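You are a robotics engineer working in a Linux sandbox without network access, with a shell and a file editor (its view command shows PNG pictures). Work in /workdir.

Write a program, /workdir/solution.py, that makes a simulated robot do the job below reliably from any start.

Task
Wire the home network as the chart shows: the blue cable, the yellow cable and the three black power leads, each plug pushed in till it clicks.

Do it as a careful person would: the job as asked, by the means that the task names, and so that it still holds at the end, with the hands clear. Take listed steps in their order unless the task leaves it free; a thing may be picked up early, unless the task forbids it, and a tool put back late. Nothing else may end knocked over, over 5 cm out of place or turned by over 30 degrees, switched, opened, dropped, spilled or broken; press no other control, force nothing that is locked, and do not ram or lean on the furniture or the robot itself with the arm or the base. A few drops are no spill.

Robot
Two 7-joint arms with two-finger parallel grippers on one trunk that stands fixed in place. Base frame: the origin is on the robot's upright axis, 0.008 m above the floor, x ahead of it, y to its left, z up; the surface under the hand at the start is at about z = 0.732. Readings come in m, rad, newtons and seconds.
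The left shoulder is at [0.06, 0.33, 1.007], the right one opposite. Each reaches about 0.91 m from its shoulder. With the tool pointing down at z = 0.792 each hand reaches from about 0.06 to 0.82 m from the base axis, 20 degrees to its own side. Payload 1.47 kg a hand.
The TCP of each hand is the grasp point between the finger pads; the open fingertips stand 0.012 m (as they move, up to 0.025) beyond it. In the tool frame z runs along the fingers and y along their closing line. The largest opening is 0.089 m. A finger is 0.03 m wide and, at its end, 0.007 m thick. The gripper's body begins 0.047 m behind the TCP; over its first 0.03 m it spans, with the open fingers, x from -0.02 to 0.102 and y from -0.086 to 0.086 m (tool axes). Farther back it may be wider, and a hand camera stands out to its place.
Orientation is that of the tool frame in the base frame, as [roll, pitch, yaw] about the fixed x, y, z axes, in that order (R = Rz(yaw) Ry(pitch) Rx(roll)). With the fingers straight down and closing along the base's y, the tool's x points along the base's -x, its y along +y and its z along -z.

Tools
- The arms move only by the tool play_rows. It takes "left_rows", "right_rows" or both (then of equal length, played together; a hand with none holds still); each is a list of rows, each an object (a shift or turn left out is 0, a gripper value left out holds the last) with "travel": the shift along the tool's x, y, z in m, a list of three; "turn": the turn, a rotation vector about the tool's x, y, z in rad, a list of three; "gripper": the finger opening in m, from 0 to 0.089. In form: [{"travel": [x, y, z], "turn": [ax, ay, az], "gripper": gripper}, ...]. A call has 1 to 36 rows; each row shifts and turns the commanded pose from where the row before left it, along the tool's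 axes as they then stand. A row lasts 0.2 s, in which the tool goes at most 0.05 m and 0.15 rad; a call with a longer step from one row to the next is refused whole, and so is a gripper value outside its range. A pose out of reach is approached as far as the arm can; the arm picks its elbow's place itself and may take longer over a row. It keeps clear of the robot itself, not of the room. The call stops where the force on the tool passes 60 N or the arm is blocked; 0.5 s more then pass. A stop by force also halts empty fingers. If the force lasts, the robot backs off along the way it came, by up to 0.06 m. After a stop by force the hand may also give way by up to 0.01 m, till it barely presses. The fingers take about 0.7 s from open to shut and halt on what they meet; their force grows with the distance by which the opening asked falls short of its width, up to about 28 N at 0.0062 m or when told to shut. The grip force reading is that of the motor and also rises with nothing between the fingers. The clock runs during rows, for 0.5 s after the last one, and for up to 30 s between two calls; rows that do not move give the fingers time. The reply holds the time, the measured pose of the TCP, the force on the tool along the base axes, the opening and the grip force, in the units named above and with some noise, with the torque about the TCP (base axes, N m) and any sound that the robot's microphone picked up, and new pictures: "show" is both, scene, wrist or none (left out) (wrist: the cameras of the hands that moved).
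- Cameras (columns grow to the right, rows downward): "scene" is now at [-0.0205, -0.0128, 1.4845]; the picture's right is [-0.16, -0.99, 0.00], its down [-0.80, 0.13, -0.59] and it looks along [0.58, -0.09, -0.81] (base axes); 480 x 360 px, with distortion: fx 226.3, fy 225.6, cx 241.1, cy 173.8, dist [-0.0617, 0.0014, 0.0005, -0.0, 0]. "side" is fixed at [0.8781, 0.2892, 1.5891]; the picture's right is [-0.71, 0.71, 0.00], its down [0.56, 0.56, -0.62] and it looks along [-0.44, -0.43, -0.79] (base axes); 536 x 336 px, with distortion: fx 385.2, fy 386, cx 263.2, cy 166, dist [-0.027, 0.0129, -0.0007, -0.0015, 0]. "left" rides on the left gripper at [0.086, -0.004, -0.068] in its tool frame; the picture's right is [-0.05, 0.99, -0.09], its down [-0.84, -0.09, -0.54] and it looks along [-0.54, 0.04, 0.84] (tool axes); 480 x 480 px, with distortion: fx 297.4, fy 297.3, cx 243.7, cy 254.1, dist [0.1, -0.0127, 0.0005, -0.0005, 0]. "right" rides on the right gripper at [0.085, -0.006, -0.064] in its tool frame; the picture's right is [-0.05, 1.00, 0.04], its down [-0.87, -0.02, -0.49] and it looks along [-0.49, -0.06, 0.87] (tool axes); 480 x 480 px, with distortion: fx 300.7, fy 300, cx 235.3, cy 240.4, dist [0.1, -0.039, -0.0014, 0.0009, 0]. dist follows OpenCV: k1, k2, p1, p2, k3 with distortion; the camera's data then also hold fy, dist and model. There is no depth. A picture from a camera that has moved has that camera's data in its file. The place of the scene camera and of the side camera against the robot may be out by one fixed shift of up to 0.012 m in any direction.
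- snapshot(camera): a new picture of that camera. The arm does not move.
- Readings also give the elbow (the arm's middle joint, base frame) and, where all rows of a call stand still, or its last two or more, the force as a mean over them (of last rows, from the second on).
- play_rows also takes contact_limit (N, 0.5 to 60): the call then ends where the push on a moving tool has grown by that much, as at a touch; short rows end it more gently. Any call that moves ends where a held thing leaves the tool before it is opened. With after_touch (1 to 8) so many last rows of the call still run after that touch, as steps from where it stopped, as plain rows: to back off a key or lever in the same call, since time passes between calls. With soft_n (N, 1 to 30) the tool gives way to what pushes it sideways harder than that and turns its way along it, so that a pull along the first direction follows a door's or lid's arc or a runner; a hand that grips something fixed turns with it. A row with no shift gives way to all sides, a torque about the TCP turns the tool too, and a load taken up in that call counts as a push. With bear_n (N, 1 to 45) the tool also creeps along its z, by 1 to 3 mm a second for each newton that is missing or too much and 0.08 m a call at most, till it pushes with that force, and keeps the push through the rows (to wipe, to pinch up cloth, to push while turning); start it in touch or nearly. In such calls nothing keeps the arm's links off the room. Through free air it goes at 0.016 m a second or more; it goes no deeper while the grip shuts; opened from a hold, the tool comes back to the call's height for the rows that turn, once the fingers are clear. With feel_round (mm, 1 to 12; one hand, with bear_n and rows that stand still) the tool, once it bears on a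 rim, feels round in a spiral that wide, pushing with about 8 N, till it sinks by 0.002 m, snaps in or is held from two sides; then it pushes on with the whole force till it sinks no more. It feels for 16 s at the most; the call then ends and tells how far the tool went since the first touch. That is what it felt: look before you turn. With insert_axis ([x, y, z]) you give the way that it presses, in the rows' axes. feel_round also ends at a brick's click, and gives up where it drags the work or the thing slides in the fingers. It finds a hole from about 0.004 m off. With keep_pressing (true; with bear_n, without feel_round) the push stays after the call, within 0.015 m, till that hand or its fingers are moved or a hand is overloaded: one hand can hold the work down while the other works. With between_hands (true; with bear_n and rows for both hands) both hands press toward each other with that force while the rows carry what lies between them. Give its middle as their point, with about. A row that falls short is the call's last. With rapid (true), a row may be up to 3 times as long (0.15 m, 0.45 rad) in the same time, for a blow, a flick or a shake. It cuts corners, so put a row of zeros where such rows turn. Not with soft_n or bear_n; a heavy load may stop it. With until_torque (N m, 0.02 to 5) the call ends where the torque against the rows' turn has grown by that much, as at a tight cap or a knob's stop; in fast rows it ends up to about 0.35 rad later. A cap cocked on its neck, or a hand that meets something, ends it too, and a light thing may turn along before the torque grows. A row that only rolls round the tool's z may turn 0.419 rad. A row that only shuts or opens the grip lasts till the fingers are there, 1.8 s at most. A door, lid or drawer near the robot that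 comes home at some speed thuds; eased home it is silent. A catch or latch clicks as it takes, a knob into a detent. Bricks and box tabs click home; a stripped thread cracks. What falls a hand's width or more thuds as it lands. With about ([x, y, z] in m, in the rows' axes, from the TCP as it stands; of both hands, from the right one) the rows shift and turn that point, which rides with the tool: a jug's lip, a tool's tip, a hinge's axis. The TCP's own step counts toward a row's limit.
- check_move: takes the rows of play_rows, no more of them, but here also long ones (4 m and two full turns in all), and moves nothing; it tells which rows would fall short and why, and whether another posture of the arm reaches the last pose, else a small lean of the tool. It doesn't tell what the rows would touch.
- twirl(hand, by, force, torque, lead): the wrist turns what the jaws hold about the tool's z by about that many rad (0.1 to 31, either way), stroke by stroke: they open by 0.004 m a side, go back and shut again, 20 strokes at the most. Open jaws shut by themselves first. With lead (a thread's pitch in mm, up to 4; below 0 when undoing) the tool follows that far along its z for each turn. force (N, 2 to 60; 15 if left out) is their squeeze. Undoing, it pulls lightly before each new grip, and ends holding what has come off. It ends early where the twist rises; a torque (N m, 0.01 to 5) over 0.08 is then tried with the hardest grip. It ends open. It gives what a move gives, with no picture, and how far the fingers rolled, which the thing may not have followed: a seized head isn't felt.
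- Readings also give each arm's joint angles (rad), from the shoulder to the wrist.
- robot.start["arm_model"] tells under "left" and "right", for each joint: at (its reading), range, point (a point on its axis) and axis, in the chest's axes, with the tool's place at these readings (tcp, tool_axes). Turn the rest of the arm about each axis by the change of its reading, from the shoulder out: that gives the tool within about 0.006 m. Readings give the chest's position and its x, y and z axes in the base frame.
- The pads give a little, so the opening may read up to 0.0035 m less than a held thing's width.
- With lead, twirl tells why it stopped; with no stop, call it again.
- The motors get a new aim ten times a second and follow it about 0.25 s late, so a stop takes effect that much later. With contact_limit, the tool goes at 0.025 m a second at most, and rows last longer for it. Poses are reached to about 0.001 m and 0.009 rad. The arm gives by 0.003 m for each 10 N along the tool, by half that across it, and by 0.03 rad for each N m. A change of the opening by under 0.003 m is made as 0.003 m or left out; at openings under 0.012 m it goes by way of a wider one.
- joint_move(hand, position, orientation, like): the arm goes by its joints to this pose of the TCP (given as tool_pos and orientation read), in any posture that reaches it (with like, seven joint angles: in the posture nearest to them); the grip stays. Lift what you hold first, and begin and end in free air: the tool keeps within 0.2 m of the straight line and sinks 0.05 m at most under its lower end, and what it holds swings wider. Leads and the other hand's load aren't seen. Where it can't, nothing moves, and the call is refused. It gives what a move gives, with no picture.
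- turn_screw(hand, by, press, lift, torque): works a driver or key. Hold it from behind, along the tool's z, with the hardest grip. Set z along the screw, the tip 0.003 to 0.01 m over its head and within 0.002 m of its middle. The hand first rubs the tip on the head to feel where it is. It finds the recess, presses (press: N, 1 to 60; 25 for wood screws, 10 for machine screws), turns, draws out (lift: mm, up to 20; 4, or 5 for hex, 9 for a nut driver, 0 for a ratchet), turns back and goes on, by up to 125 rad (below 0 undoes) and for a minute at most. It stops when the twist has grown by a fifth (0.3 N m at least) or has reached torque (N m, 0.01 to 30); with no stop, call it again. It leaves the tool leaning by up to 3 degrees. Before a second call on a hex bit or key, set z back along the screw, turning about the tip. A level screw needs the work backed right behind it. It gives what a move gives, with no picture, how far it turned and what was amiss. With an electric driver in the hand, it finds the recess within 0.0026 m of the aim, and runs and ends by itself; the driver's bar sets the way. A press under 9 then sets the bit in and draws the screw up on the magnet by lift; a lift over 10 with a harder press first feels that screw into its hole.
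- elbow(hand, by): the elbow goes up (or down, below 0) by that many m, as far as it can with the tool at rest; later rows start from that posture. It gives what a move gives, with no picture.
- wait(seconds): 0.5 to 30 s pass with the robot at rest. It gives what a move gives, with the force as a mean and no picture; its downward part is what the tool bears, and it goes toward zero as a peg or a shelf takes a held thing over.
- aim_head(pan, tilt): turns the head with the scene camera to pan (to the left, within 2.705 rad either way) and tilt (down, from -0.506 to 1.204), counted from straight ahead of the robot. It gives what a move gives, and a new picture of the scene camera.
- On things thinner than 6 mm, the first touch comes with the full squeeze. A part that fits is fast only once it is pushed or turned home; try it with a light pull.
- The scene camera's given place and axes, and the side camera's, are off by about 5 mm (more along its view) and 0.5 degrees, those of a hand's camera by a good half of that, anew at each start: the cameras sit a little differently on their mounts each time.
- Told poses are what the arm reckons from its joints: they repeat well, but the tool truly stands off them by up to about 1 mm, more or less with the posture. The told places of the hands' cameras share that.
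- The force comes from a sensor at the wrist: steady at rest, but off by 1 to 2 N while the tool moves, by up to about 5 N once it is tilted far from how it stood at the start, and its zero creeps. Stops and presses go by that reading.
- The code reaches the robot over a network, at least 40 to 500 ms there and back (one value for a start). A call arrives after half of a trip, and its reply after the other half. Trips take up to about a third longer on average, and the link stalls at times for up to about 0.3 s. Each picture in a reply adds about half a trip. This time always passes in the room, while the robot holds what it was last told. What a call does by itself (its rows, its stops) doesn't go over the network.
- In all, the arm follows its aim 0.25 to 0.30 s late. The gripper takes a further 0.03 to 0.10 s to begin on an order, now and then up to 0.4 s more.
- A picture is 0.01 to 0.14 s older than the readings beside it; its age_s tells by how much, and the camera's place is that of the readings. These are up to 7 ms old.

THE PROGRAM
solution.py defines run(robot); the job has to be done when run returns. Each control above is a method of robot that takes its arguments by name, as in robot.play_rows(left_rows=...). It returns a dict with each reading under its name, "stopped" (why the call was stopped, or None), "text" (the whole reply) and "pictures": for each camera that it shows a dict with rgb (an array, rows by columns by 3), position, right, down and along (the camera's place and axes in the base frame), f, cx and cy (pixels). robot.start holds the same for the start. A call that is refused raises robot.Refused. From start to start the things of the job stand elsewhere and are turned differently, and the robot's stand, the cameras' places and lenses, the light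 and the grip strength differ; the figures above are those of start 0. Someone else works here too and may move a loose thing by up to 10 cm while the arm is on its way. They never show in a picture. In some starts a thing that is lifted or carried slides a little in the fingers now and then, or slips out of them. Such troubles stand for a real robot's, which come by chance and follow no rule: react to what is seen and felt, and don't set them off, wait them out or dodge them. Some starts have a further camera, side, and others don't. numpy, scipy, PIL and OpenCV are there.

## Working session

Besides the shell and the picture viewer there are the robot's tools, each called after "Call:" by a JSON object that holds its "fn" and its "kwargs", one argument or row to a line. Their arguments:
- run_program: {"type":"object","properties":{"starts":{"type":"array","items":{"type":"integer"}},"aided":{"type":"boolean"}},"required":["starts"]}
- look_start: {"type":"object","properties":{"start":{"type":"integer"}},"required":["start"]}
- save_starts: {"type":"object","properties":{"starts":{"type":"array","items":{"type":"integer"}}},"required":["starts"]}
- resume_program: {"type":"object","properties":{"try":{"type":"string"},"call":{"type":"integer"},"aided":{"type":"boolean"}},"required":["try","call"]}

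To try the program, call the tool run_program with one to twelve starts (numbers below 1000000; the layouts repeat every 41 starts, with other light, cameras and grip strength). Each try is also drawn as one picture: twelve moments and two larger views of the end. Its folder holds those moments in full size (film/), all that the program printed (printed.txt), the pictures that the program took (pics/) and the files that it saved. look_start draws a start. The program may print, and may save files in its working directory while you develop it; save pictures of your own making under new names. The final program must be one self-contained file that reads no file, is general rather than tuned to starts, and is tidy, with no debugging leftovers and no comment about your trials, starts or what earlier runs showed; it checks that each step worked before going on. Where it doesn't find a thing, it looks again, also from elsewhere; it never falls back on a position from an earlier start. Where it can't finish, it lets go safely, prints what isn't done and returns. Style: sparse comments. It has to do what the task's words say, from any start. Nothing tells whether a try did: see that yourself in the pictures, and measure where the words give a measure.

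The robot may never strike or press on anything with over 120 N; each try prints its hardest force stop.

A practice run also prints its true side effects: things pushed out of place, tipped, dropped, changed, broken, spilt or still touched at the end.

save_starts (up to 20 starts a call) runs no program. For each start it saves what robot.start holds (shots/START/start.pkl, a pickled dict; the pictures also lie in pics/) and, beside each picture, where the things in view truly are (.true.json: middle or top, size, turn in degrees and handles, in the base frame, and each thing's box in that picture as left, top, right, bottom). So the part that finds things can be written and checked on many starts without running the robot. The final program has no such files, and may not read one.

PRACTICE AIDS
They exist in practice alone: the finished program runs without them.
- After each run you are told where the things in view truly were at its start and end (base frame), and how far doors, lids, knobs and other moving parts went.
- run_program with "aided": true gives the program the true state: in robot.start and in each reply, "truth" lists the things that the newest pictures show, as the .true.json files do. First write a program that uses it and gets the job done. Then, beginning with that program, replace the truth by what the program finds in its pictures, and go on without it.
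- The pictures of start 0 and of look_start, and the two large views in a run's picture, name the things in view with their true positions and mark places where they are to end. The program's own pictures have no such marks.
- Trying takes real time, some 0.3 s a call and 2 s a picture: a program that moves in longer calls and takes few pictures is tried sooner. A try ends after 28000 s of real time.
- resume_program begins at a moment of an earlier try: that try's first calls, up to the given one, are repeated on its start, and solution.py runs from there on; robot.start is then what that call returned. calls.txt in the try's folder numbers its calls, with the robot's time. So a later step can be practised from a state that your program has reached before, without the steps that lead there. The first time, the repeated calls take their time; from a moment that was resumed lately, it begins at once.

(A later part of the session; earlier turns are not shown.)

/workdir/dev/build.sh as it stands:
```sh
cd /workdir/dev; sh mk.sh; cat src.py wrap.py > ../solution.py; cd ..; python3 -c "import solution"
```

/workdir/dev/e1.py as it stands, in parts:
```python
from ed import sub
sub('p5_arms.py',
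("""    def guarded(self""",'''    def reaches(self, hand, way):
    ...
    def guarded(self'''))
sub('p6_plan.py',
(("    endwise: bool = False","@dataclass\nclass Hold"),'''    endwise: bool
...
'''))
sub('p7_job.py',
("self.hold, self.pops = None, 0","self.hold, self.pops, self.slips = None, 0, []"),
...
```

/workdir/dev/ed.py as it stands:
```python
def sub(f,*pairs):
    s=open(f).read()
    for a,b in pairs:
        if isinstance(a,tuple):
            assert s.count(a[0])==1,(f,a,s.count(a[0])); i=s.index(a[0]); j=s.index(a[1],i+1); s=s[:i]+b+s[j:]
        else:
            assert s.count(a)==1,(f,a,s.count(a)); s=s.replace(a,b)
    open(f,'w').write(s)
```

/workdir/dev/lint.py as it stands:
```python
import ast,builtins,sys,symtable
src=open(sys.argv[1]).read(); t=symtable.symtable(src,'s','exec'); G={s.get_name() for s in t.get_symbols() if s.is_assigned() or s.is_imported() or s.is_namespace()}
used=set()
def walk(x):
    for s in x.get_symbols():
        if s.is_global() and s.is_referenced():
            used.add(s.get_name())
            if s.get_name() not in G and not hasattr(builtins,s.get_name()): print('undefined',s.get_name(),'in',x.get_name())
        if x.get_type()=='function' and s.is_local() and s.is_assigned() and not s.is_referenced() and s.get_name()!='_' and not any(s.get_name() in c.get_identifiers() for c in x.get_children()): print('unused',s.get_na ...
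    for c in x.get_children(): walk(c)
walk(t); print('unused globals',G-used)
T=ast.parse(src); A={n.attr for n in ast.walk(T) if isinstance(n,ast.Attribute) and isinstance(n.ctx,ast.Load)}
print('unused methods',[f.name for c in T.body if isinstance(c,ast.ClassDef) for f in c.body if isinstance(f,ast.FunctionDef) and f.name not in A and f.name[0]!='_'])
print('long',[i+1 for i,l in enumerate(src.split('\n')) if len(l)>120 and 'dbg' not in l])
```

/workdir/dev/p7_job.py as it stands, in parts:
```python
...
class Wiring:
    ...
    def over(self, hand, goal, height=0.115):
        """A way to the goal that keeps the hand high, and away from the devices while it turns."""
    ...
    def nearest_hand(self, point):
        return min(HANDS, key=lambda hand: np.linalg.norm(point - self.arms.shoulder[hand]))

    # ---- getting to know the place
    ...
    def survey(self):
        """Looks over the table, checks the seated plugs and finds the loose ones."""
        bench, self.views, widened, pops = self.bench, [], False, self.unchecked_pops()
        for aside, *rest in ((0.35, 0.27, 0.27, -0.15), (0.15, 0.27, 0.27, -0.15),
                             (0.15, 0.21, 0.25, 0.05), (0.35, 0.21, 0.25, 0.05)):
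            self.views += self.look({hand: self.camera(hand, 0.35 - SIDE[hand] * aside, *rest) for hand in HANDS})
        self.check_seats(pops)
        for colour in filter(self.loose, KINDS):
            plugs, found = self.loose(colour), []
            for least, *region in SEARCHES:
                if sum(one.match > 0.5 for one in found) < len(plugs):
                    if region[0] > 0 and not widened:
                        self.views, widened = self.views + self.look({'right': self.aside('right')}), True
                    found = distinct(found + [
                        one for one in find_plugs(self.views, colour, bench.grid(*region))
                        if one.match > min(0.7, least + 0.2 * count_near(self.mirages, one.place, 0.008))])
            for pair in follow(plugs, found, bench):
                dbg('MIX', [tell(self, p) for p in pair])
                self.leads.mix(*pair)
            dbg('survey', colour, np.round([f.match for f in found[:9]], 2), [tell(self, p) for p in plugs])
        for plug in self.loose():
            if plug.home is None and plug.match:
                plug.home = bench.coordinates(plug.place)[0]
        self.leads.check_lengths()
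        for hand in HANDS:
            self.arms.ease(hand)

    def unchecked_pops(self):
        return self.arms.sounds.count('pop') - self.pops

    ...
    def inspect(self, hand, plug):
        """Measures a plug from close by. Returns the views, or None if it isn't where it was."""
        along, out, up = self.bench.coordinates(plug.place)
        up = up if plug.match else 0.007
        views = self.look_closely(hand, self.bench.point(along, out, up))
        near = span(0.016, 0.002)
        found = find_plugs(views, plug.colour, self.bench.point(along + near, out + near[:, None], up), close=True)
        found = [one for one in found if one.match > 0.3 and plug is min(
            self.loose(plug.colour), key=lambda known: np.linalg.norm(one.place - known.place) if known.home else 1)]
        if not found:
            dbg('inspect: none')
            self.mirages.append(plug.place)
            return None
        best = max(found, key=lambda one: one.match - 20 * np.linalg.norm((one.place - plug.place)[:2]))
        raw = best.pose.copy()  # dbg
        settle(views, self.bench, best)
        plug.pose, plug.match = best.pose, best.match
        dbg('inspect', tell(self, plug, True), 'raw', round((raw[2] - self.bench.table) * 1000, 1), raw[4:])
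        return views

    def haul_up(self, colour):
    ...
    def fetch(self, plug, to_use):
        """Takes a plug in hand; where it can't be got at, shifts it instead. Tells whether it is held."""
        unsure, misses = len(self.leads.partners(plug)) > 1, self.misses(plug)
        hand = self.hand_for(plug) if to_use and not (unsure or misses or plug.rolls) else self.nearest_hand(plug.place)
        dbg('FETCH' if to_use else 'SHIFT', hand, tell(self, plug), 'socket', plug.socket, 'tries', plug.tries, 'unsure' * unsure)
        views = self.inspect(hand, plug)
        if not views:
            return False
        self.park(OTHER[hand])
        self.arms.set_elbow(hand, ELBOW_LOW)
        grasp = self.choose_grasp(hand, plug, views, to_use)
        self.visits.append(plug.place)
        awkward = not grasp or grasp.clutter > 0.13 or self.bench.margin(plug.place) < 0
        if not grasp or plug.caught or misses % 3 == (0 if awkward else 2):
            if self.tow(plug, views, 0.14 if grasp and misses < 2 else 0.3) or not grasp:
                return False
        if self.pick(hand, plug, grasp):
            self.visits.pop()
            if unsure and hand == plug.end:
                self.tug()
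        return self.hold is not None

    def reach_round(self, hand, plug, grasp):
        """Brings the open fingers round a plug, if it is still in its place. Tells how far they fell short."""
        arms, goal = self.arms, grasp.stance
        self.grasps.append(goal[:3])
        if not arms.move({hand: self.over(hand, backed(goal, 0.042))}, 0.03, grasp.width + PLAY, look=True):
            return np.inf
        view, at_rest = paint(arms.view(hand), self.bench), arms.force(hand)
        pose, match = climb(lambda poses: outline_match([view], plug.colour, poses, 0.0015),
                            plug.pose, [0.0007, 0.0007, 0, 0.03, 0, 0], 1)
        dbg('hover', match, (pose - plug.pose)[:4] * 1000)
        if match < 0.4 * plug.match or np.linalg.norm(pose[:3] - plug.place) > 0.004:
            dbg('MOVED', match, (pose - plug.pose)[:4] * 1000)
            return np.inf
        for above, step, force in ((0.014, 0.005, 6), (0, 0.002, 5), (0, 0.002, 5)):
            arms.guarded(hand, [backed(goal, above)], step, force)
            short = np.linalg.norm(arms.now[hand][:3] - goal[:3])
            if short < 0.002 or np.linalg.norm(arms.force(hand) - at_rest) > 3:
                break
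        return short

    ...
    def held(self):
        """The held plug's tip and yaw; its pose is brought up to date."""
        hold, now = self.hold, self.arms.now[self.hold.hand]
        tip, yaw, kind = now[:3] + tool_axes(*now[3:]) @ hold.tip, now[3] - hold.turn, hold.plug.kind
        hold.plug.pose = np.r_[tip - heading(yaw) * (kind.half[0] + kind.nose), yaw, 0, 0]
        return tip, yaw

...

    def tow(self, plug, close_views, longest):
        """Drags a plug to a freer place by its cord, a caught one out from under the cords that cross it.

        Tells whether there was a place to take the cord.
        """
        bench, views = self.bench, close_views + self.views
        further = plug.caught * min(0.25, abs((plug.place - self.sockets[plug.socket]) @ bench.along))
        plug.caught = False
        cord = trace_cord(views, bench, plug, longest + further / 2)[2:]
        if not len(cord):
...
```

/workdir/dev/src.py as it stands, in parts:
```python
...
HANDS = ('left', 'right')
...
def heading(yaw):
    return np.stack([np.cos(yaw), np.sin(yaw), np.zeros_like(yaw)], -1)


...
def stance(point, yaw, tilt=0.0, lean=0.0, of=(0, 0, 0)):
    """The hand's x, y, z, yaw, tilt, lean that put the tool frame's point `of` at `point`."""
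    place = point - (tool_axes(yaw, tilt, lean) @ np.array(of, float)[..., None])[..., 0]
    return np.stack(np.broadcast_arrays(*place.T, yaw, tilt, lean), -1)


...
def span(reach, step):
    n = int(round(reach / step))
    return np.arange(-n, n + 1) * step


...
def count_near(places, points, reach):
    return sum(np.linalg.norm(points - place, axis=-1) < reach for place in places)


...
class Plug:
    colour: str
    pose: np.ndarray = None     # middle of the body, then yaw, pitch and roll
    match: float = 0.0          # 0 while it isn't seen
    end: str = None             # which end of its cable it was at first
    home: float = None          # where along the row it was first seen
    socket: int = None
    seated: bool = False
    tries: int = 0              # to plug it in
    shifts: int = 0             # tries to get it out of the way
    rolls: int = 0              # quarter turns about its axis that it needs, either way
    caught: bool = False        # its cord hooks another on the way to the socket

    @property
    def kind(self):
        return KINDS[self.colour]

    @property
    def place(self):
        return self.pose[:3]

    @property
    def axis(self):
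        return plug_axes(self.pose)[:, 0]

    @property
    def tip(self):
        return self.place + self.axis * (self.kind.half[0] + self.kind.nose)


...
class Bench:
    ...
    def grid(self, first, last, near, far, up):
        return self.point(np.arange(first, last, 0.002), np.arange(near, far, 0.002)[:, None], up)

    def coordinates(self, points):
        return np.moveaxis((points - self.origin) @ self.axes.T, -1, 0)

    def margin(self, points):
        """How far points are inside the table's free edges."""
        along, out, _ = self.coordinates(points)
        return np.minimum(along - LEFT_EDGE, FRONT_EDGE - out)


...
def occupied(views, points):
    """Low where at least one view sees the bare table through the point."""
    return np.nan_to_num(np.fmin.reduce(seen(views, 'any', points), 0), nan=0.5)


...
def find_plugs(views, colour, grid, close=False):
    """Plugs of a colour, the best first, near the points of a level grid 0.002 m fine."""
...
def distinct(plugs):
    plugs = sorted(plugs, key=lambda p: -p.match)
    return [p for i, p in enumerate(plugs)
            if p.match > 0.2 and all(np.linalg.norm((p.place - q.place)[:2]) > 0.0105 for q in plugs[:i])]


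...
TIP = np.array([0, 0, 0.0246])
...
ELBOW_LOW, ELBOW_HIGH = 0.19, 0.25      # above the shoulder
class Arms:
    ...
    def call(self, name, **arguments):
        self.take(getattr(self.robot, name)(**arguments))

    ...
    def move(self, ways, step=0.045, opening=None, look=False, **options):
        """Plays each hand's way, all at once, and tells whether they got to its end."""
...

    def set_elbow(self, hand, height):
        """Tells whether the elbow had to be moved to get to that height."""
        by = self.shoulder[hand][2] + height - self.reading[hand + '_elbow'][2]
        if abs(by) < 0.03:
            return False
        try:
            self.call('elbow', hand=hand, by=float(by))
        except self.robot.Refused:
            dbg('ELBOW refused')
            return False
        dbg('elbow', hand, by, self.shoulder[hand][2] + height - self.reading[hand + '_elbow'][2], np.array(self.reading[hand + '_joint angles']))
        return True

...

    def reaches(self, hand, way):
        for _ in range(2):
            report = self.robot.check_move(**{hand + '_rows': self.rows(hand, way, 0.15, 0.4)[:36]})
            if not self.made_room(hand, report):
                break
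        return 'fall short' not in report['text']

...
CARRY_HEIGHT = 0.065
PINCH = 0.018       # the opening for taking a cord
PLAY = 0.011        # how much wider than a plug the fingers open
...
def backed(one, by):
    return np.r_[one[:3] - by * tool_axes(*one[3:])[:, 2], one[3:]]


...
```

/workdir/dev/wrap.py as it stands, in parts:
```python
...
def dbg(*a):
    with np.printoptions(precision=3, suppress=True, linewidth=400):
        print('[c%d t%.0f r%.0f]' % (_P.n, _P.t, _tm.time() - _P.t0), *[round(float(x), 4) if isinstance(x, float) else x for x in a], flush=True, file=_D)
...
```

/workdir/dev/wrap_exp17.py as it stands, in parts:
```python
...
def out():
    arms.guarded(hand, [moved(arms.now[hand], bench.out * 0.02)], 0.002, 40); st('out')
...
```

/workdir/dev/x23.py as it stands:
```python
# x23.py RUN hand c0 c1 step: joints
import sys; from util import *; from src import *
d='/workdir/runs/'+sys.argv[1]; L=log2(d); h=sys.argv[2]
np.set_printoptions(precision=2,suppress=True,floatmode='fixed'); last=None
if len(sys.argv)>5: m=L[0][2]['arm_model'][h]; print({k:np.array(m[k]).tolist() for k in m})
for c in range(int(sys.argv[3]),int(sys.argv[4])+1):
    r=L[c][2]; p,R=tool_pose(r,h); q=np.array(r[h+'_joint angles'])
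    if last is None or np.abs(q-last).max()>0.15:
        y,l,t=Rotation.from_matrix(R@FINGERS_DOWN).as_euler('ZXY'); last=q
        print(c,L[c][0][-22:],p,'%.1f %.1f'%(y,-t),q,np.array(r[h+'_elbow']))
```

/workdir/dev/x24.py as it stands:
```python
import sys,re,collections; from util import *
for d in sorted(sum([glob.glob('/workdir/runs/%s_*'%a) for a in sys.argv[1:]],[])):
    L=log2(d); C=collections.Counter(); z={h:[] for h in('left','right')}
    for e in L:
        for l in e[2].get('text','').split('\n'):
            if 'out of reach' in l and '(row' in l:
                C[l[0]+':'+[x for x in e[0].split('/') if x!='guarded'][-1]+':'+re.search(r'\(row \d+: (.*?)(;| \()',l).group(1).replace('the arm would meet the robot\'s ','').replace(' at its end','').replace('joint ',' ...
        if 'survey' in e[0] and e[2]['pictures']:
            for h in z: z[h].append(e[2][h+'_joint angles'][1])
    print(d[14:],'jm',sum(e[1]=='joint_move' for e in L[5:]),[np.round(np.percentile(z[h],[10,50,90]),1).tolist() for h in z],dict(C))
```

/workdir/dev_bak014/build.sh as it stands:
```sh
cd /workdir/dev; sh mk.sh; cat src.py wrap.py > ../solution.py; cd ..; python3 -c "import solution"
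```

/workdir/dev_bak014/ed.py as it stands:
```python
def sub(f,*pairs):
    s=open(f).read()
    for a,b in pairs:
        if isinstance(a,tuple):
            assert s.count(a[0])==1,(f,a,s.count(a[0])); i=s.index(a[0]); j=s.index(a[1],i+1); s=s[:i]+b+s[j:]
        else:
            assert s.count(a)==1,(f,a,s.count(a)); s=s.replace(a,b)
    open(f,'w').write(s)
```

```bash
cd /workdir/dev; python3 x24.py 022 | cut -c1-250 | head -30; python3 x23.py 022_start121 left 283 295 | cut -c1-200
```

```text
022_start101 jm 24 [[0.2, 0.7, 1.0], [-0.6, 0.9, 1.5]] {}
022_start108 jm 4 [[-0.2, 0.6, 0.6], [-0.1, 0.6, 0.9]] {'l:insert:j37': 1, 'l:bear:j37': 1, 'l:look:j37': 4, 'r:bear:j137': 1, 'r:withdraw:j137': 1, 'r:look:j137': 4}
022_start110 jm 13 [[0.1, 0.5, 0.8], [0.5, 0.9, 1.2]] {}
022_start112 jm 18 [[-0.0, 0.6, 0.8], [0.5, 1.1, 1.2]] {'r:reach_round:the arm is stretched': 1, 'r:withdraw:the arm is stretched': 1}
022_start117 jm 22 [[-0.2, 0.8, 1.2], [0.3, 0.4, 0.6]] {}
022_start118 jm 13 [[0.1, 0.6, 0.8], [0.5, 1.3, 1.4]] {}
022_start120 jm 28 [[0.0, 0.5, 0.8], [-0.4, 0.8, 1.2]] {}
022_start121 jm 30 [[0.1, 0.5, 0.8], [0.5, 1.2, 1.3]] {'l:look:the arm is stretched': 2, 'l:reach_round:the arm is stretched': 1, 'l:withdraw:the arm is stretched': 1}
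022_start129 jm 38 [[0.4, 0.8, 1.2], [0.4, 0.8, 1.1]] {'l:drag:body': 6}
022_start130 jm 16 [[0.4, 0.9, 1.2], [0.5, 0.7, 0.9]] {}
022_start83 jm 34 [[0.5, 0.8, 1.1], [0.9, 1.5, 1.7]] {'r:park:j7': 13}
022_start84 jm 6 [[0.3, 0.7, 1.0], [-0.3, 0.8, 1.0]] {'r:look:the arm is stretched': 2}
283 survey/ease [0.55 0.27 0.93] 0.0 0.1 [-1.01  0.22  1.20  2.05 -0.27  0.98 -2.79] [0.14 0.37 1.29]
285 pect/look_closely/look [ 0.47 -0.07  0.87] 0.0 -0.1 [ 0.04  0.70  0.93  1.64 -0.56  1.14 -1.99] [0.27 0.28 1.21]
286 pect/look_closely/look [ 0.48 -0.22  0.87] 0.0 -0.0 [ 0.56  1.06  0.78  0.90 -0.62  1.41 -1.96] [0.27 0.15 1.12]
287 pect/look_closely/look [ 0.54 -0.16  0.86] 0.0 -0.2 [ 0.62  1.27  0.68  0.41 -0.51  1.66 -2.23] [0.28 0.13 1.06]
291 fetch/pick/reach_round [ 0.51 -0.15  0.86] 2.5 0.2 [ 0.76  1.23  0.20  0.41 -0.15  1.74  0.16] [0.27 0.12 1.06]
295 survey/look [0.48 0.27 0.94] 0.0 -0.1 [ 0.02 -0.01  0.12  2.11  0.03  1.18 -2.98] [0.11 0.32 1.30]
```

```bash
cd /workdir/dev; grep -n "SHORT" ../runs/022_start108/dbg.txt | cut -c1-60 | head -12; c=$(grep "SHORT" ../runs/022_start108/dbg.txt | head -1 | sed 's/\[c\([0-9]*\).*/\1/'); python3 x23.py 022_start108 left $((c-14)) $((c+6)) | cut -c1-200; grep -h "elbow" ../runs/022_start108/dbg.txt | head -20 | cut -c1-150
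```

```text
124:[c198 t538 r778] SHORT left hand out of reach, approache
129:[c203 t550 r798] SHORT left hand out of reach, approache
134:[c208 t560 r806] SHORT left hand out of reach, approache
135:[c209 t563 r808] SHORT left hand out of reach, approache
136:[c215 t574 r818] SHORT left hand out of reach, approache
137:[c216 t574 r819] SHORT left hand out of reach, approache
195:[c307 t840 r1183] SHORT right hand out of reach, approac
201:[c311 t847 r1190] SHORT right hand out of reach, approac
202:[c313 t851 r1193] SHORT right hand out of reach, approac
203:[c315 t858 r1197] SHORT right hand out of reach, approac
204:[c320 t864 r1204] SHORT right hand out of reach, approac
205:[c322 t867 r1206] SHORT right hand out of reach, approac
184 survey/look [0.50 0.30 0.92] -0.1 -0.1 [-1.24  0.41  1.44  2.04 -0.41  1.23 -2.83] [0.15 0.43 1.27]
185 survey/look [0.49 0.10 0.92] -0.1 -0.1 [-0.61  0.50  1.25  1.88 -0.42  1.26 -2.43] [0.22 0.38 1.26]
186 survey/look [0.56 0.10 0.92] -0.1 0.0 [-0.50  0.56  1.13  1.79 -0.58  1.12 -2.39] [0.24 0.37 1.24]
187 survey/look [0.58 0.29 0.92] -0.1 0.1 [-1.05  0.46  1.26  1.96 -0.52  1.04 -2.79] [0.18 0.43 1.26]
189 pect/look_closely/look [0.46 0.36 0.86] -0.1 -0.0 [-1.64  0.48  1.63  2.37 -0.61  0.95 -2.81] [0.10 0.47 1.27]
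190 pect/look_closely/look [0.45 0.22 0.86] -0.1 -0.1 [-1.27  0.38  1.58  2.36 -0.47  0.91 -2.58] [0.14 0.42 1.28]
191 pect/look_closely/look [0.54 0.28 0.84] -0.1 -0.2 [-0.81  0.66  1.08  1.87 -0.57  1.23 -2.71] [0.23 0.44 1.22]
192 fetch/pick/reach_round [0.45 0.28 0.80] 1.3 0.0 [-1.73 -0.21  1.90  2.52  0.29  0.57 -1.93] [0.12 0.26 1.29]
193 ck/reach_round/guarded [0.45 0.28 0.77] 1.3 0.0 [-1.90 -0.30  2.10  2.52  0.47  0.51 -2.05] [0.14 0.24 1.28]
197 o_socket/carry/guarded [0.65 0.23 0.79] -0.1 0.1 [-2.90 -0.60  3.06  1.74  0.05  0.74 -3.07] [0.26 0.28 1.22]
[c33 t80 r77] elbow left 0.1201 0.0981 [ 0.086  1.101  0.538  0.757 -0.412  1.576 -2.775]
[c52 t121 r130] elbow right 0.0542 0.0159 [-0.457  0.787  0.496  1.344 -0.346  1.318 -2.988]
[c71 t161 r180] elbow left -0.0398 0.003 [-0.812  0.85   1.4    2.026 -0.764  1.29  -2.267]
[c142 t377 r523] elbow left 0.0572 0.0171 [ 0.035  0.777  0.215  1.257 -0.126  1.342 -2.971]
[c166 t441 r626] elbow left 0.056 0.0101 [-0.771  0.827  1.07   1.646 -0.689  1.358 -2.752]
[c225 t588 r831] elbow left 0.0581 0.027 [ 0.428  0.831  0.442  1.232 -0.19   1.311 -2.393]
```

```bash
cd /workdir/dev; cat > /tmp/e.py <<'E'
from ed import sub
sub('p5_arms.py',
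(("    def set_elbow(self, hand, height):", "    def reaches(self"), '''    def elbow_height(self, hand):
        return self.reading[hand + '_elbow'][2] - self.shoulder[hand][2]

    def shift_elbow(self, hand, by):
        """Tells whether it was worth doing and done."""
        if abs(by) < 0.03:
            return False
        try:
            self.call('elbow', hand=hand, by=float(by))
        except self.robot.Refused:
            dbg('ELBOW refused')
            return False
        dbg('elbow', hand, by, self.elbow_height(hand), np.array(self.reading[hand + '_joint angles']))
        return True

    def lower_elbow(self, hand, height=ELBOW_LOW):
        """Swings an elbow that is on the outside further out, lest it go over the top and wind the arm up."""
        if self.reading[hand + '_joint angles'][1] > 0:
            self.shift_elbow(hand, min(0, height - self.elbow_height(hand)))

    def made_room(self, hand, report):
        """Raises the elbow if a report says that the arm would meet the body."""
        return "robot's body" in report['text'] and self.shift_elbow(hand, ELBOW_HIGH - self.elbow_height(hand))

    def begin_turn(self, hand, way):
        """Goes halfway through a way's long turn, if it has one, and brings the elbow back. Returns the rest."""
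        corners, height = np.array([self.now[hand], *way]), max(ELBOW_LOW, self.elbow_height(hand))
        turns = np.abs(np.diff(corners[:, 3]))
        leg = turns.argmax()
        if turns[leg] < 1 or not self.move({hand: [*way[:leg], corners[leg:leg + 2].mean(0)]}):
            return way
        self.lower_elbow(hand, height)
        return way[leg:]

'''))
sub('p6_plan.py', ("PINCH = 0.018 ", "TAIL = 0.08         # how far a cord runs on straight behind its plug\nPINCH = 0.018 "))
sub('p4_plugs.py', ("    match: float = 0.0          # 0 while it isn't seen\n", "    match: float = 0.0          # 0 while it isn't seen\n    trusted: np.ndarray = None  # its pose when it was last held or seen well\n"))
sub('p7_job.py',
("""        return min(HANDS, key=lambda hand: np.linalg.norm(point - self.arms.shoulder[hand]))
""", """        \"\"\"The nearer hand, unless the point is too near its shoulder.\"\"\"
        stretch = {hand: self.arms.stretch(hand, stance(point, 0.0, of=TIP)) for hand in HANDS}
        near, far = sorted(HANDS, key=stretch.get)
        return far if stretch[near] < 0.255 and stretch[far] < 1.02 else near
"""),
("self.arms.set_elbow(hand, ELBOW_LOW)", "self.arms.lower_elbow(hand)"),
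("""        if not arms.move({hand: self.over(hand, backed(goal, 0.042))}, 0.03, grasp.width + PLAY, look=True):
""", """        way = arms.begin_turn(hand, self.over(hand, backed(goal, 0.042)))
        if not arms.move({hand: way}, 0.03, grasp.width + PLAY, look=True):
"""),
("""                    found = distinct(found + [
                        one for one in find_plugs(self.views, colour, bench.grid(*region))
                        if one.match > min(0.7, least + 0.2 * count_near(self.mirages, one.place, 0.008))])
""", """                    found = distinct(found + [one for one in find_plugs(self.views, colour, bench.grid(*region))
                                              if one.match > min(0.7, least + self.distrust(one))])
"""),
("""            if plug.home is None and plug.match:
                plug.home = bench.coordinates(plug.place)[0]
""", """            if plug.home is None and plug.match:
                plug.home = bench.coordinates(plug.place)[0]
            if plug.match > 0.5:
                plug.trusted = plug.pose
"""),
("""    def unchecked_pops(self):
""", """    def distrust(self, found):
        \"\"\"Dark things beyond the table look like plugs, and so do some on it that a closer look has ruled out.\"\"\"
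        beyond = found.colour == 'black' and self.bench.margin(found.place) < 0.003
        return 0.3 * beyond + 0.2 * count_near(self.mirages, found.place, 0.008)

    def unchecked_pops(self):
"""),
("""        \"\"\"Measures a plug from close by. Returns the views, or None if it isn't where it was.\"\"\"
""", """        \"\"\"Measures a plug from close by. Returns the views, and whether they show it.\"\"\"
"""),
("""            self.mirages.append(plug.place)
            return None
""", """            self.mirages.append(plug.place)
            return views, False
"""),
("""raw[4:])
        return views
""", """raw[4:])
        return views, True
"""),
("""        views = self.inspect(hand, plug)
        if not views:
            return False
""", """        views, found = self.inspect(hand, plug)
        if not found:
            self.uncover(plug, views)
            return False
"""),
("""    def tow(self, plug, close_views, longest):
""", """    def uncover(self, plug, views):
        \"\"\"A plug that isn't seen may lie under another cable, where it last was; its cord then draws it out.\"\"\"
        if plug.trusted is not None:
            looked_there, plug.pose = np.linalg.norm(plug.place - plug.trusted[:3]) < 0.03, plug.trusted
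            if looked_there and occupied(views, plug.place + span(0.008, 0.002)[:, None] * plug.axis).mean() > 0.6:
                self.tow(plug, views, 0.14)

    def tow(self, plug, close_views, longest):
"""),
("""        hold.plug.pose = np.r_[tip - heading(yaw) * (kind.half[0] + kind.nose), yaw, 0, 0]
""", """        hold.plug.pose = hold.plug.trusted = np.r_[tip - heading(yaw) * (kind.half[0] + kind.nose), yaw, 0, 0]
"""),
)
E
PYTHONPATH=. python3 /tmp/e.py; sh build.sh; python3 lint.py src.py | grep -v -E 'unused|dbg|tell|truly'; grep -n "Plug(" src.py
```

```text
long [555, 613, 841, 1136, 1514]
542:    return Plug(colour, (pose, turned)[int(np.argmax(tails))], match)
1005:        self.plugs = [Plug(colour, end=end) for colour in ['black'] * 3 + ['yellow', 'blue'] for end in HANDS]
```

```bash
cd /workdir/dev; cat > /tmp/e.py <<'E'
from ed import sub
sub('p7_job.py',("        if plug.trusted is not None:\n","        if plug.match < 0.5 and plug.trusted is not None:\n"))
E
PYTHONPATH=. python3 /tmp/e.py; sh build.sh
```

```text
(no output)
```

Call:
{"fn": "run_program", "kwargs": {
  "starts": [121,129,58,59,51,45,56,63,66,64,74,75],
  "aided": true
}}

```text
start 121: the program ran to its end; ended at 786 s after 349 calls; force stops 0; side effects: none; picture: runs/023_start121/film.png
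truly, at the start (base frame, m): blue network cable middle [0.44, 0.004, 0.744]; blue network plug middle [0.388, 0.298, 0.748], turned 26.0 degrees; blue network plug middle [0.457, -0.297, 0.748], turned -172.0 degrees; yellow network cable middle [0.484, -0.005, 0.744]; yellow network plug middle [0.448, 0.216, 0.748], turned 11.0 degrees; yellow network plug middle [0.51, -0.226, 0.748], turned -174.0 degrees; black power lead middle [0.534, -0.121, 0.743]; black power plug middle [0.496, 0.158, 0.747], turned 8.0 degrees; black power plug middle [0.573, -0.399, 0.747], turned -172.0 degrees; black power lead middle [0.639, -0.042, 0.743]; black power plug middle [0.639, 0.223, 0.747], turned 14.0 degrees; black power plug middle [0.687, -0.303, 0.747], turned -169.0 degrees; black power lead middle [0.567, -0.032, 0.743]; black power plug middle [0.558, 0.227, 0.747], turned -47.0 degrees; black power plug middle [0.591, -0.297, 0.747], turned 142.0 degrees
truly, at the end (base frame, m): blue network cable middle [0.55, -0.156, 0.762]; blue network plug middle [0.671, 0.037, 0.785], turned -88.0 degrees; blue network plug middle [0.684, -0.34, 0.785], turned -88.0 degrees; yellow network cable middle [0.55, 0.161, 0.765]; yellow network plug middle [0.665, 0.216, 0.785], turned -89.0 degrees; yellow network plug middle [0.668, 0.124, 0.785], turned -87.0 degrees; black power lead middle [0.544, -0.23, 0.757]; black power plug middle [0.677, -0.199, 0.785], turned -89.0 degrees; black power plug middle [0.68, -0.294, 0.785], turned -88.0 degrees; black power lead middle [0.553, -0.139, 0.758]; black power plug middle [0.671, -0.009, 0.785], turned -88.0 degrees; black power plug middle [0.675, -0.151, 0.785], turned -88.0 degrees; black power lead middle [0.562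, 0.07, 0.757]; black power plug middle [0.661, 0.276, 0.785], turned -88.0 degrees
real time 1050

start 129: the program ran to its end; ended at 966 s after 410 calls; force stops 0; side effects: none; picture: runs/023_start129/film.png
truly, at the start (base frame, m): blue network cable middle [0.319, 0.081, 0.751]; blue network plug middle [0.297, 0.384, 0.755], turned 4.0 degrees; blue network plug middle [0.341, -0.221, 0.755], turned -176.0 degrees; yellow network cable middle [0.252, 0.094, 0.751]; yellow network plug middle [0.347, 0.278, 0.756], turned -42.0 degrees; yellow network plug middle [0.299, -0.094, 0.755], turned -139.0 degrees; black power lead middle [0.497, 0.084, 0.751]; black power plug middle [0.492, 0.366, 0.754], turned 1.0 degrees; black power plug middle [0.503, -0.197, 0.754], turned -179.0 degrees; black power lead middle [0.49, 0.029, 0.752]; black power plug middle [0.534, 0.305, 0.754], turned -10.0 degrees; black power plug middle [0.4, -0.227, 0.754], turned 140.0 degrees; black power lead middle [0.455, 0.023, 0.752]; black power plug middle [0.377, 0.288, 0.754], turned 27.0 degrees; black power plug middle [0.543, -0.236, 0.755], turned -158.0 degrees
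truly, at the end (base frame, m): blue network cable middle [0.431, -0.066, 0.766]; blue network plug middle [0.549, 0.127, 0.792], turned -87.0 degrees; blue network plug middle [0.565, -0.25, 0.792], turned -88.0 degrees; yellow network cable middle [0.428, 0.249, 0.772]; yellow network plug middle [0.542, 0.306, 0.792], turned -88.0 degrees; yellow network plug middle [0.546, 0.215, 0.792], turned -88.0 degrees; black power lead middle [0.447, 0.161, 0.763]; black power plug middle [0.538, 0.366, 0.792], turned -88.0 degrees; black power plug middle [0.553, -0.013, 0.792], turned -88.0 degrees; black power lead middle [0.483, 0.03, 0.762]; black power plug middle [0.549, 0.081, 0.792], turned -87.0 degrees; black power plug middle [0.555, -0.061, 0.792], turned 109.0 degrees; black power lead middle [0.464, -0.083, 0.772]; black power plug middle [0.557, -0.109, 0.792], turned -88.0 degrees; black power plug middle [0.561, -0.204, 0.792], turned -88.0 degrees
real time 1302

start 58: the program ran to its end; ended at 860 s after 343 calls; force stops 0; side effects: none; picture: runs/023_start58/film.png
truly, at the start (base frame, m): blue network cable middle [0.465, 0.021, 0.737]; blue network plug middle [0.492, 0.323, 0.74], turned -5.0 degrees; blue network plug middle [0.438, -0.281, 0.74], turned 175.0 degrees; yellow network cable middle [0.395, 0.139, 0.737]; yellow network plug middle [0.448, 0.348, 0.74], turned -12.0 degrees; yellow network plug middle [0.411, -0.067, 0.74], turned -153.0 degrees; black power lead middle [0.5, -0.083, 0.736]; black power plug middle [0.492, 0.189, 0.74], turned -6.0 degrees; black power plug middle [0.424, -0.33, 0.74], turned 131.0 degrees; black power lead middle [0.551, 0.013, 0.736]; black power plug middle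 [0.582, 0.27, 0.74], turned -33.0 degrees; black power plug middle [0.534, -0.247, 0.74], turned 159.0 degrees; black power lead middle [0.573, 0.023, 0.736]; black power plug middle [0.618, 0.256, 0.74], turned -27.0 degrees; black power plug middle [0.56, -0.235, 0.74], turned 166.0 degrees
truly, at the end (base frame, m): blue network cable middle [0.524, -0.128, 0.753]; blue network plug middle [0.67, 0.045, 0.778], turned -96.0 degrees; blue network plug middle [0.63, -0.33, 0.778], turned -96.0 degrees; yellow network cable middle [0.568, 0.181, 0.757]; yellow network plug middle [0.689, 0.223, 0.778], turned -96.0 degrees; yellow network plug middle [0.68, 0.132, 0.778], turned -96.0 degrees; black power lead middle [0.549, -0.161, 0.76]; black power plug middle [0.643, -0.189, 0.778], turned -97.0 degrees; black power plug middle [0.633, -0.284, 0.777], turned -23.0 degrees; black power lead middle [0.54, -0.08, 0.761]; black power plug middle [0.663, -0.001, 0.778], turned -96.0 degrees; black power plug middle [0.648, -0.142, 0.779], turned 84.0 degrees; black power lead middle [0.572, 0.104, 0.749]; black power plug middle [0.694, 0.283, 0.778], turned -96.0 degrees; black power plug middle [0.653, -0.094, 0.778], turned -96.0 degrees
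real time 1346

start 59: the program ran to its end; ended at 974 s after 364 calls; force stops 0; side effects: none; picture: runs/023_start59/film.png
truly, at the start (base frame, m): blue network cable middle [0.252, -0.098, 0.743]; blue network plug middle [0.317, 0.176, 0.748], turned -37.0 degrees; blue network plug middle [0.276, -0.395, 0.748], turned 179.0 degrees; yellow network cable middle [0.431, -0.053, 0.744]; yellow network plug middle [0.415, 0.157, 0.748], turned 32.0 degrees; yellow network plug middle [0.339, -0.244, 0.748], turned 127.0 degrees; black power lead middle [0.432, -0.174, 0.744]; black power plug middle [0.513, 0.089, 0.747], turned -10.0 degrees; black power plug middle [0.434, -0.415, 0.747], turned -135.0 degrees; black power lead middle [0.507, -0.021, 0.744]; black power plug middle [0.573, 0.252, 0.747], turned -7.0 degrees; black power plug middle [0.467, -0.29, 0.747], turned -153.0 degrees; black power lead middle [0.491, 0.029, 0.744]; black power plug middle [0.499, 0.302, 0.747], turned 8.0 degrees; black power plug middle [0.471, -0.232, 0.747], turned 141.0 degrees
truly, at the end (base frame, m): blue network cable middle [0.41, -0.128, 0.761]; blue network plug middle [0.556, 0.046, 0.785], turned -96.0 degrees; blue network plug middle [0.516, -0.328, 0.785], turned -96.0 degrees; yellow network cable middle [0.455, 0.183, 0.764]; yellow network plug middle [0.575, 0.224, 0.785], turned -96.0 degrees; yellow network plug middle [0.566, 0.134, 0.785], turned -96.0 degrees; black power lead middle [0.432, -0.178, 0.759]; black power plug middle [0.53, -0.188, 0.785], turned -96.0 degrees; black power plug middle [0.52, -0.283, 0.785], turned -96.0 degrees; black power lead middle [0.408, -0.035, 0.757]; black power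 plug middle [0.55, 0.001, 0.785], turned -96.0 degrees; black power plug middle [0.535, -0.141, 0.785], turned -96.0 degrees; black power lead middle [0.463, 0.092, 0.758]; black power plug middle [0.58, 0.284, 0.785], turned -96.0 degrees; black power plug middle [0.539, -0.093, 0.785], turned -96.0 degrees
real time 1255

start 51: the program ran to its end; ended at 1085 s after 456 calls; force stops 0; side effects: none; picture: runs/023_start51/film.png
truly, at the start (base frame, m): blue network cable middle [0.401, -0.142, 0.735]; blue network plug middle [0.417, 0.157, 0.738], turned 3.0 degrees; blue network plug middle [0.399, -0.44, 0.738], turned -168.0 degrees; yellow network cable middle [0.479, 0.043, 0.736]; yellow network plug middle [0.449, 0.263, 0.738], turned -1.0 degrees; yellow network plug middle [0.536, -0.172, 0.739], turned -168.0 degrees; black power lead middle [0.505, -0.019, 0.735]; black power plug middle [0.587, 0.238, 0.738], turned 13.0 degrees; black power plug middle [0.42, -0.258, 0.738], turned -150.0 degrees; black power lead middle [0.666, -0.136, 0.735]; black power plug middle [0.647, 0.128, 0.738], turned 24.0 degrees; black power plug middle [0.609, -0.394, 0.738], turned 144.0 degrees; black power lead middle [0.617, -0.127, 0.734]; black power plug middle [0.689, 0.145, 0.738], turned -11.0 degrees; black power plug middle [0.532, -0.394, 0.738], turned 159.0 degrees
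truly, at the end (base frame, m): blue network cable middle [0.573, -0.126, 0.748]; blue network plug middle [0.684, 0.042, 0.776], turned -90.0 degrees; blue network plug middle [0.684, -0.334, 0.776], turned -92.0 degrees; yellow network cable middle [0.589, 0.13, 0.752]; yellow network plug middle [0.684, 0.221, 0.776], turned -88.0 degrees; yellow network plug middle [0.683, 0.13, 0.776], turned -88.0 degrees; black power lead middle [0.607, 0.084, 0.756]; black power plug middle [0.682, 0.281, 0.776], turned -88.0 degrees; black power plug middle [0.682, -0.097, 0.776], turned -91.0 degrees; black power lead middle [0.619, -0.132, 0.754]; black power plug middle [0.682, -0.004, 0.776], turned -90.0 degrees; black power plug middle [0.683, -0.146, 0.776], turned -90.0 degrees; black power lead middle [0.634, -0.171, 0.755]; black power plug middle [0.683, -0.194, 0.775], turned -90.0 degrees; black power plug middle [0.683, -0.289, 0.776], turned 90.0 degrees
real time 1597

start 45: the program ran to its end; ended at 837 s after 345 calls; force stops 0; side effects: none; picture: runs/023_start45/film.png
truly, at the start (base frame, m): blue network cable middle [0.297, -0.176, 0.752]; blue network plug middle [0.28, 0.126, 0.754], turned 3.0 degrees; blue network plug middle [0.294, -0.478, 0.754], turned 176.0 degrees; yellow network cable middle [0.263, -0.046, 0.752]; yellow network plug middle [0.34, 0.154, 0.754], turned -36.0 degrees; yellow network plug middle [0.289, -0.255, 0.754], turned -160.0 degrees; black power lead middle [0.268, -0.078, 0.749]; black power plug middle [0.252, 0.162, 0.753], turned -29.0 degrees; black power plug middle [0.314, -0.343, 0.753], turned -176.0 degrees; black power lead middle [0.35, -0.098, 0.749]; black power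 plug middle [0.407, 0.144, 0.753], turned -42.0 degrees; black power plug middle [0.336, -0.35, 0.753], turned 145.0 degrees; black power lead middle [0.399, -0.189, 0.749]; black power plug middle [0.478, 0.038, 0.753], turned -77.0 degrees; black power plug middle [0.405, -0.457, 0.753], turned -150.0 degrees
truly, at the end (base frame, m): blue network cable middle [0.403, -0.226, 0.767]; blue network plug middle [0.516, -0.052, 0.791], turned -92.0 degrees; blue network plug middle [0.501, -0.428, 0.791], turned -92.0 degrees; yellow network cable middle [0.418, 0.049, 0.773]; yellow network plug middle [0.523, 0.127, 0.791], turned -92.0 degrees; yellow network plug middle [0.519, 0.036, 0.791], turned -92.0 degrees; black power lead middle [0.413, -0.01, 0.763]; black power plug middle [0.523, 0.187, 0.791], turned -92.0 degrees; black power plug middle [0.509, -0.192, 0.791], turned -93.0 degrees; black power lead middle [0.384, -0.133, 0.76]; black power plug middle [0.512, -0.098, 0.791], turned -92.0 degrees; black power plug middle [0.507, -0.24, 0.791], turned -92.0 degrees; black power lead middle [0.414, -0.259, 0.767]; black power plug middle [0.505, -0.288, 0.791], turned -92.0 degrees; black power plug middle [0.501, -0.383, 0.791], turned -92.0 degrees
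real time 1395

start 56: the program ran to its end; ended at 963 s after 402 calls; force stops 0; side effects: none; picture: runs/023_start56/film.png
truly, at the start (base frame, m): blue network cable middle [0.419, 0.08, 0.749]; blue network plug middle [0.498, 0.343, 0.751], turned -48.0 degrees; blue network plug middle [0.439, -0.217, 0.75], turned 179.0 degrees; yellow network cable middle [0.418, 0.148, 0.747]; yellow network plug middle [0.317, 0.316, 0.75], turned 62.0 degrees; yellow network plug middle [0.388, -0.06, 0.75], turned 150.0 degrees; black power lead middle [0.563, -0.137, 0.746]; black power plug middle [0.54, 0.137, 0.75], turned -2.0 degrees; black power plug middle [0.541, -0.4, 0.75], turned 147.0 degrees; black power lead middle [0.533, 0.103, 0.746]; black power plug middle [0.564, 0.383, 0.75], turned -6.0 degrees; black power plug middle [0.502, -0.176, 0.75], turned 174.0 degrees; black power lead middle [0.49, -0.021, 0.746]; black power plug middle [0.469, 0.25, 0.75], turned -17.0 degrees; black power plug middle [0.512, -0.29, 0.75], turned -160.0 degrees
truly, at the end (base frame, m): blue network cable middle [0.496, -0.079, 0.761]; blue network plug middle [0.595, 0.094, 0.788], turned -85.0 degrees; blue network plug middle [0.629, -0.281, 0.788], turned -85.0 degrees; yellow network cable middle [0.492, 0.169, 0.771]; yellow network plug middle [0.579, 0.272, 0.788], turned -84.0 degrees; yellow network plug middle [0.585, 0.181, 0.787], turned -82.0 degrees; black power lead middle [0.567, -0.133, 0.766]; black power plug middle [0.614, -0.141, 0.788], turned -85.0 degrees; black power plug middle [0.623, -0.236, 0.788], turned 95.0 degrees; black power lead middle [0.48, 0.131, 0.762]; black power plug middle [0.572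, 0.332, 0.788], turned -84.0 degrees; black power plug middle [0.606, -0.046, 0.787], turned -84.0 degrees; black power lead middle [0.523, -0.035, 0.76]; black power plug middle [0.597, 0.048, 0.788], turned -85.0 degrees; black power plug middle [0.61, -0.093, 0.788], turned -85.0 degrees
real time 1475

start 63: the program ran to its end; ended at 1054 s after 433 calls; force stops 0; side effects: none; picture: runs/023_start63/film.png
truly, at the start (base frame, m): blue network cable middle [0.417, -0.032, 0.751]; blue network plug middle [0.477, 0.265, 0.754], turned -11.0 degrees; blue network plug middle [0.358, -0.329, 0.754], turned 169.0 degrees; yellow network cable middle [0.39, 0.031, 0.751]; yellow network plug middle [0.418, 0.247, 0.754], turned -14.0 degrees; yellow network plug middle [0.322, -0.18, 0.754], turned 160.0 degrees; black power lead middle [0.416, -0.138, 0.75]; black power plug middle [0.469, 0.138, 0.754], turned -11.0 degrees; black power plug middle [0.364, -0.414, 0.754], turned 169.0 degrees; black power lead middle [0.544, -0.033, 0.751]; black power plug middle [0.606, 0.212, 0.754], turned 38.0 degrees; black power plug middle [0.452, -0.266, 0.754], turned -159.0 degrees; black power lead middle [0.538, -0.034, 0.75]; black power plug middle [0.581, 0.225, 0.754], turned -33.0 degrees; black power plug middle [0.538, -0.299, 0.754], turned 139.0 degrees
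truly, at the end (base frame, m): blue network cable middle [0.463, -0.153, 0.768]; blue network plug middle [0.606, 0.012, 0.792], turned -96.0 degrees; blue network plug middle [0.566, -0.363, 0.792], turned -98.0 degrees; yellow network cable middle [0.526, 0.097, 0.783]; yellow network plug middle [0.624, 0.189, 0.792], turned -95.0 degrees; yellow network plug middle [0.615, 0.099, 0.792], turned -95.0 degrees; black power lead middle [0.453, -0.219, 0.764]; black power plug middle [0.58, -0.223, 0.792], turned -97.0 degrees; black power plug middle [0.57, -0.317, 0.791], turned -96.0 degrees; black power lead middle [0.502, 0.072, 0.764]; black power plug middle [0.628, 0.25, 0.792], turned -96.0 degrees; black power plug middle [0.59, -0.127, 0.792], turned -96.0 degrees; black power lead middle [0.48, -0.059, 0.765]; black power plug middle [0.599, -0.034, 0.792], turned -96.0 degrees; black power plug middle [0.585, -0.175, 0.792], turned -96.0 degrees
real time 1579

start 66: the program ran to its end; ended at 1215 s after 458 calls; force stops 0; side effects: none; picture: runs/023_start66/film.png
truly, at the start (base frame, m): blue network cable middle [0.414, 0.013, 0.738]; blue network plug middle [0.379, 0.264, 0.739], turned -42.0 degrees; blue network plug middle [0.364, -0.246, 0.738], turned 138.0 degrees; yellow network cable middle [0.334, 0.049, 0.735]; yellow network plug middle [0.296, 0.255, 0.738], turned 32.0 degrees; yellow network plug middle [0.286, -0.163, 0.738], turned 174.0 degrees; black power lead middle [0.461, 0.039, 0.734]; black power plug middle [0.415, 0.305, 0.738], turned 38.0 degrees; black power plug middle [0.481, -0.214, 0.738], turned -180.0 degrees; black power lead middle [0.439, -0.094, 0.735]; black power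 plug middle [0.423, 0.152, 0.738], turned 49.0 degrees; black power plug middle [0.418, -0.351, 0.738], turned 143.0 degrees; black power lead middle [0.497, -0.041, 0.734]; black power plug middle [0.513, 0.235, 0.738], turned -15.0 degrees; black power plug middle [0.56, -0.309, 0.738], turned -167.0 degrees
truly, at the end (base frame, m): blue network cable middle [0.43, -0.151, 0.754]; blue network plug middle [0.547, 0.047, 0.776], turned -88.0 degrees; blue network plug middle [0.56, -0.329, 0.775], turned -88.0 degrees; yellow network cable middle [0.427, 0.166, 0.755]; yellow network plug middle [0.541, 0.226, 0.775], turned -88.0 degrees; yellow network plug middle [0.544, 0.135, 0.776], turned -88.0 degrees; black power lead middle [0.458, 0.075, 0.745]; black power plug middle [0.537, 0.286, 0.776], turned -88.0 degrees; black power plug middle [0.55, -0.093, 0.776], turned -88.0 degrees; black power lead middle [0.424, -0.209, 0.746]; black power plug middle [0.554, -0.189, 0.776], turned -88.0 degrees; black power plug middle [0.557, -0.284, 0.775], turned 129.0 degrees; black power lead middle [0.438, -0.084, 0.752]; black power plug middle [0.547, 0.001, 0.775], turned -89.0 degrees; black power plug middle [0.552, -0.141, 0.776], turned -87.0 degrees
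real time 1713

start 64: the program ran to its end; ended at 944 s after 348 calls; force stops 0; side effects: none; picture: runs/023_start64/film.png
truly, at the start (base frame, m): blue network cable middle [0.344, -0.179, 0.752]; blue network plug middle [0.281, 0.103, 0.755], turned 27.0 degrees; blue network plug middle [0.334, -0.471, 0.755], turned -171.0 degrees; yellow network cable middle [0.362, 0.072, 0.752]; yellow network plug middle [0.343, 0.292, 0.755], turned 6.0 degrees; yellow network plug middle [0.433, -0.134, 0.755], turned -149.0 degrees; black power lead middle [0.459, -0.169, 0.75]; black power plug middle [0.446, 0.063, 0.754], turned -57.0 degrees; black power plug middle [0.471, -0.423, 0.754], turned -164.0 degrees; black power lead middle [0.394, 0.003, 0.75]; black power plug middle [0.4, 0.254, 0.754], turned 39.0 degrees; black power plug middle [0.447, -0.25, 0.754], turned -143.0 degrees; black power lead middle [0.542, -0.024, 0.75]; black power plug middle [0.46, 0.213, 0.754], turned -8.0 degrees; black power plug middle [0.567, -0.275, 0.754], turned 140.0 degrees
truly, at the end (base frame, m): blue network cable middle [0.457, -0.136, 0.767]; blue network plug middle [0.562, 0.071, 0.792], turned -84.0 degrees; blue network plug middle [0.604, -0.304, 0.792], turned -84.0 degrees; yellow network cable middle [0.432, 0.187, 0.771]; yellow network plug middle [0.542, 0.249, 0.792], turned -84.0 degrees; yellow network plug middle [0.552, 0.159, 0.792], turned -84.0 degrees; black power lead middle [0.478, -0.165, 0.764]; black power plug middle [0.586, -0.164, 0.792], turned -84.0 degrees; black power plug middle [0.597, -0.258, 0.792], turned -84.0 degrees; black power lead middle [0.474, 0.085, 0.768]; black power plug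 middle [0.534, 0.308, 0.791], turned -83.0 degrees; black power plug middle [0.576, -0.068, 0.792], turned -84.0 degrees; black power lead middle [0.509, -0.029, 0.762]; black power plug middle [0.565, 0.025, 0.792], turned -84.0 degrees; black power plug middle [0.581, -0.116, 0.792], turned -84.0 degrees
real time 1149

start 74: the simulator could not run this start; take another

start 75: the program ran to its end; ended at 916 s after 398 calls; force stops 0; side effects: none; picture: runs/023_start75/film.png
truly, at the start (base frame, m): blue network cable middle [0.303, -0.025, 0.737]; blue network plug middle [0.286, 0.258, 0.741], turned -23.0 degrees; blue network plug middle [0.399, -0.308, 0.741], turned -166.0 degrees; yellow network cable middle [0.416, 0.067, 0.737]; yellow network plug middle [0.424, 0.288, 0.741], turned -10.0 degrees; yellow network plug middle [0.468, -0.145, 0.741], turned -156.0 degrees; black power lead middle [0.394, -0.048, 0.736]; black power plug middle [0.392, 0.205, 0.74], turned 2.0 degrees; black power plug middle [0.455, -0.315, 0.74], turned -167.0 degrees; black power lead middle [0.462, 0.044, 0.737]; black power plug middle [0.473, 0.308, 0.74], turned -25.0 degrees; black power plug middle [0.551, -0.211, 0.74], turned -166.0 degrees; black power lead middle [0.516, -0.045, 0.736]; black power plug middle [0.495, 0.235, 0.74], turned 4.0 degrees; black power plug middle [0.539, -0.325, 0.74], turned -176.0 degrees
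truly, at the end (base frame, m): blue network cable middle [0.459, -0.134, 0.752]; blue network plug middle [0.563, 0.067, 0.778], turned -83.0 degrees; blue network plug middle [0.606, -0.307, 0.778], turned -84.0 degrees; yellow network cable middle [0.435, 0.174, 0.757]; yellow network plug middle [0.542, 0.246, 0.778], turned -85.0 degrees; yellow network plug middle [0.553, 0.155, 0.778], turned -82.0 degrees; black power lead middle [0.466, 0.01, 0.756]; black power plug middle [0.566, 0.022, 0.778], turned -84.0 degrees; black power plug middle [0.583, -0.119, 0.778], turned -83.0 degrees; black power lead middle [0.446, 0.099, 0.751]; black power plug middle [0.534, 0.305, 0.778], turned -83.0 degrees; black power plug middle [0.577, -0.072, 0.778], turned -83.0 degrees; black power lead middle [0.498, -0.142, 0.761]; black power plug middle [0.588, -0.167, 0.778], turned -84.0 degrees; black power plug middle [0.599, -0.262, 0.778], turned 97.0 degrees
real time 1249
```

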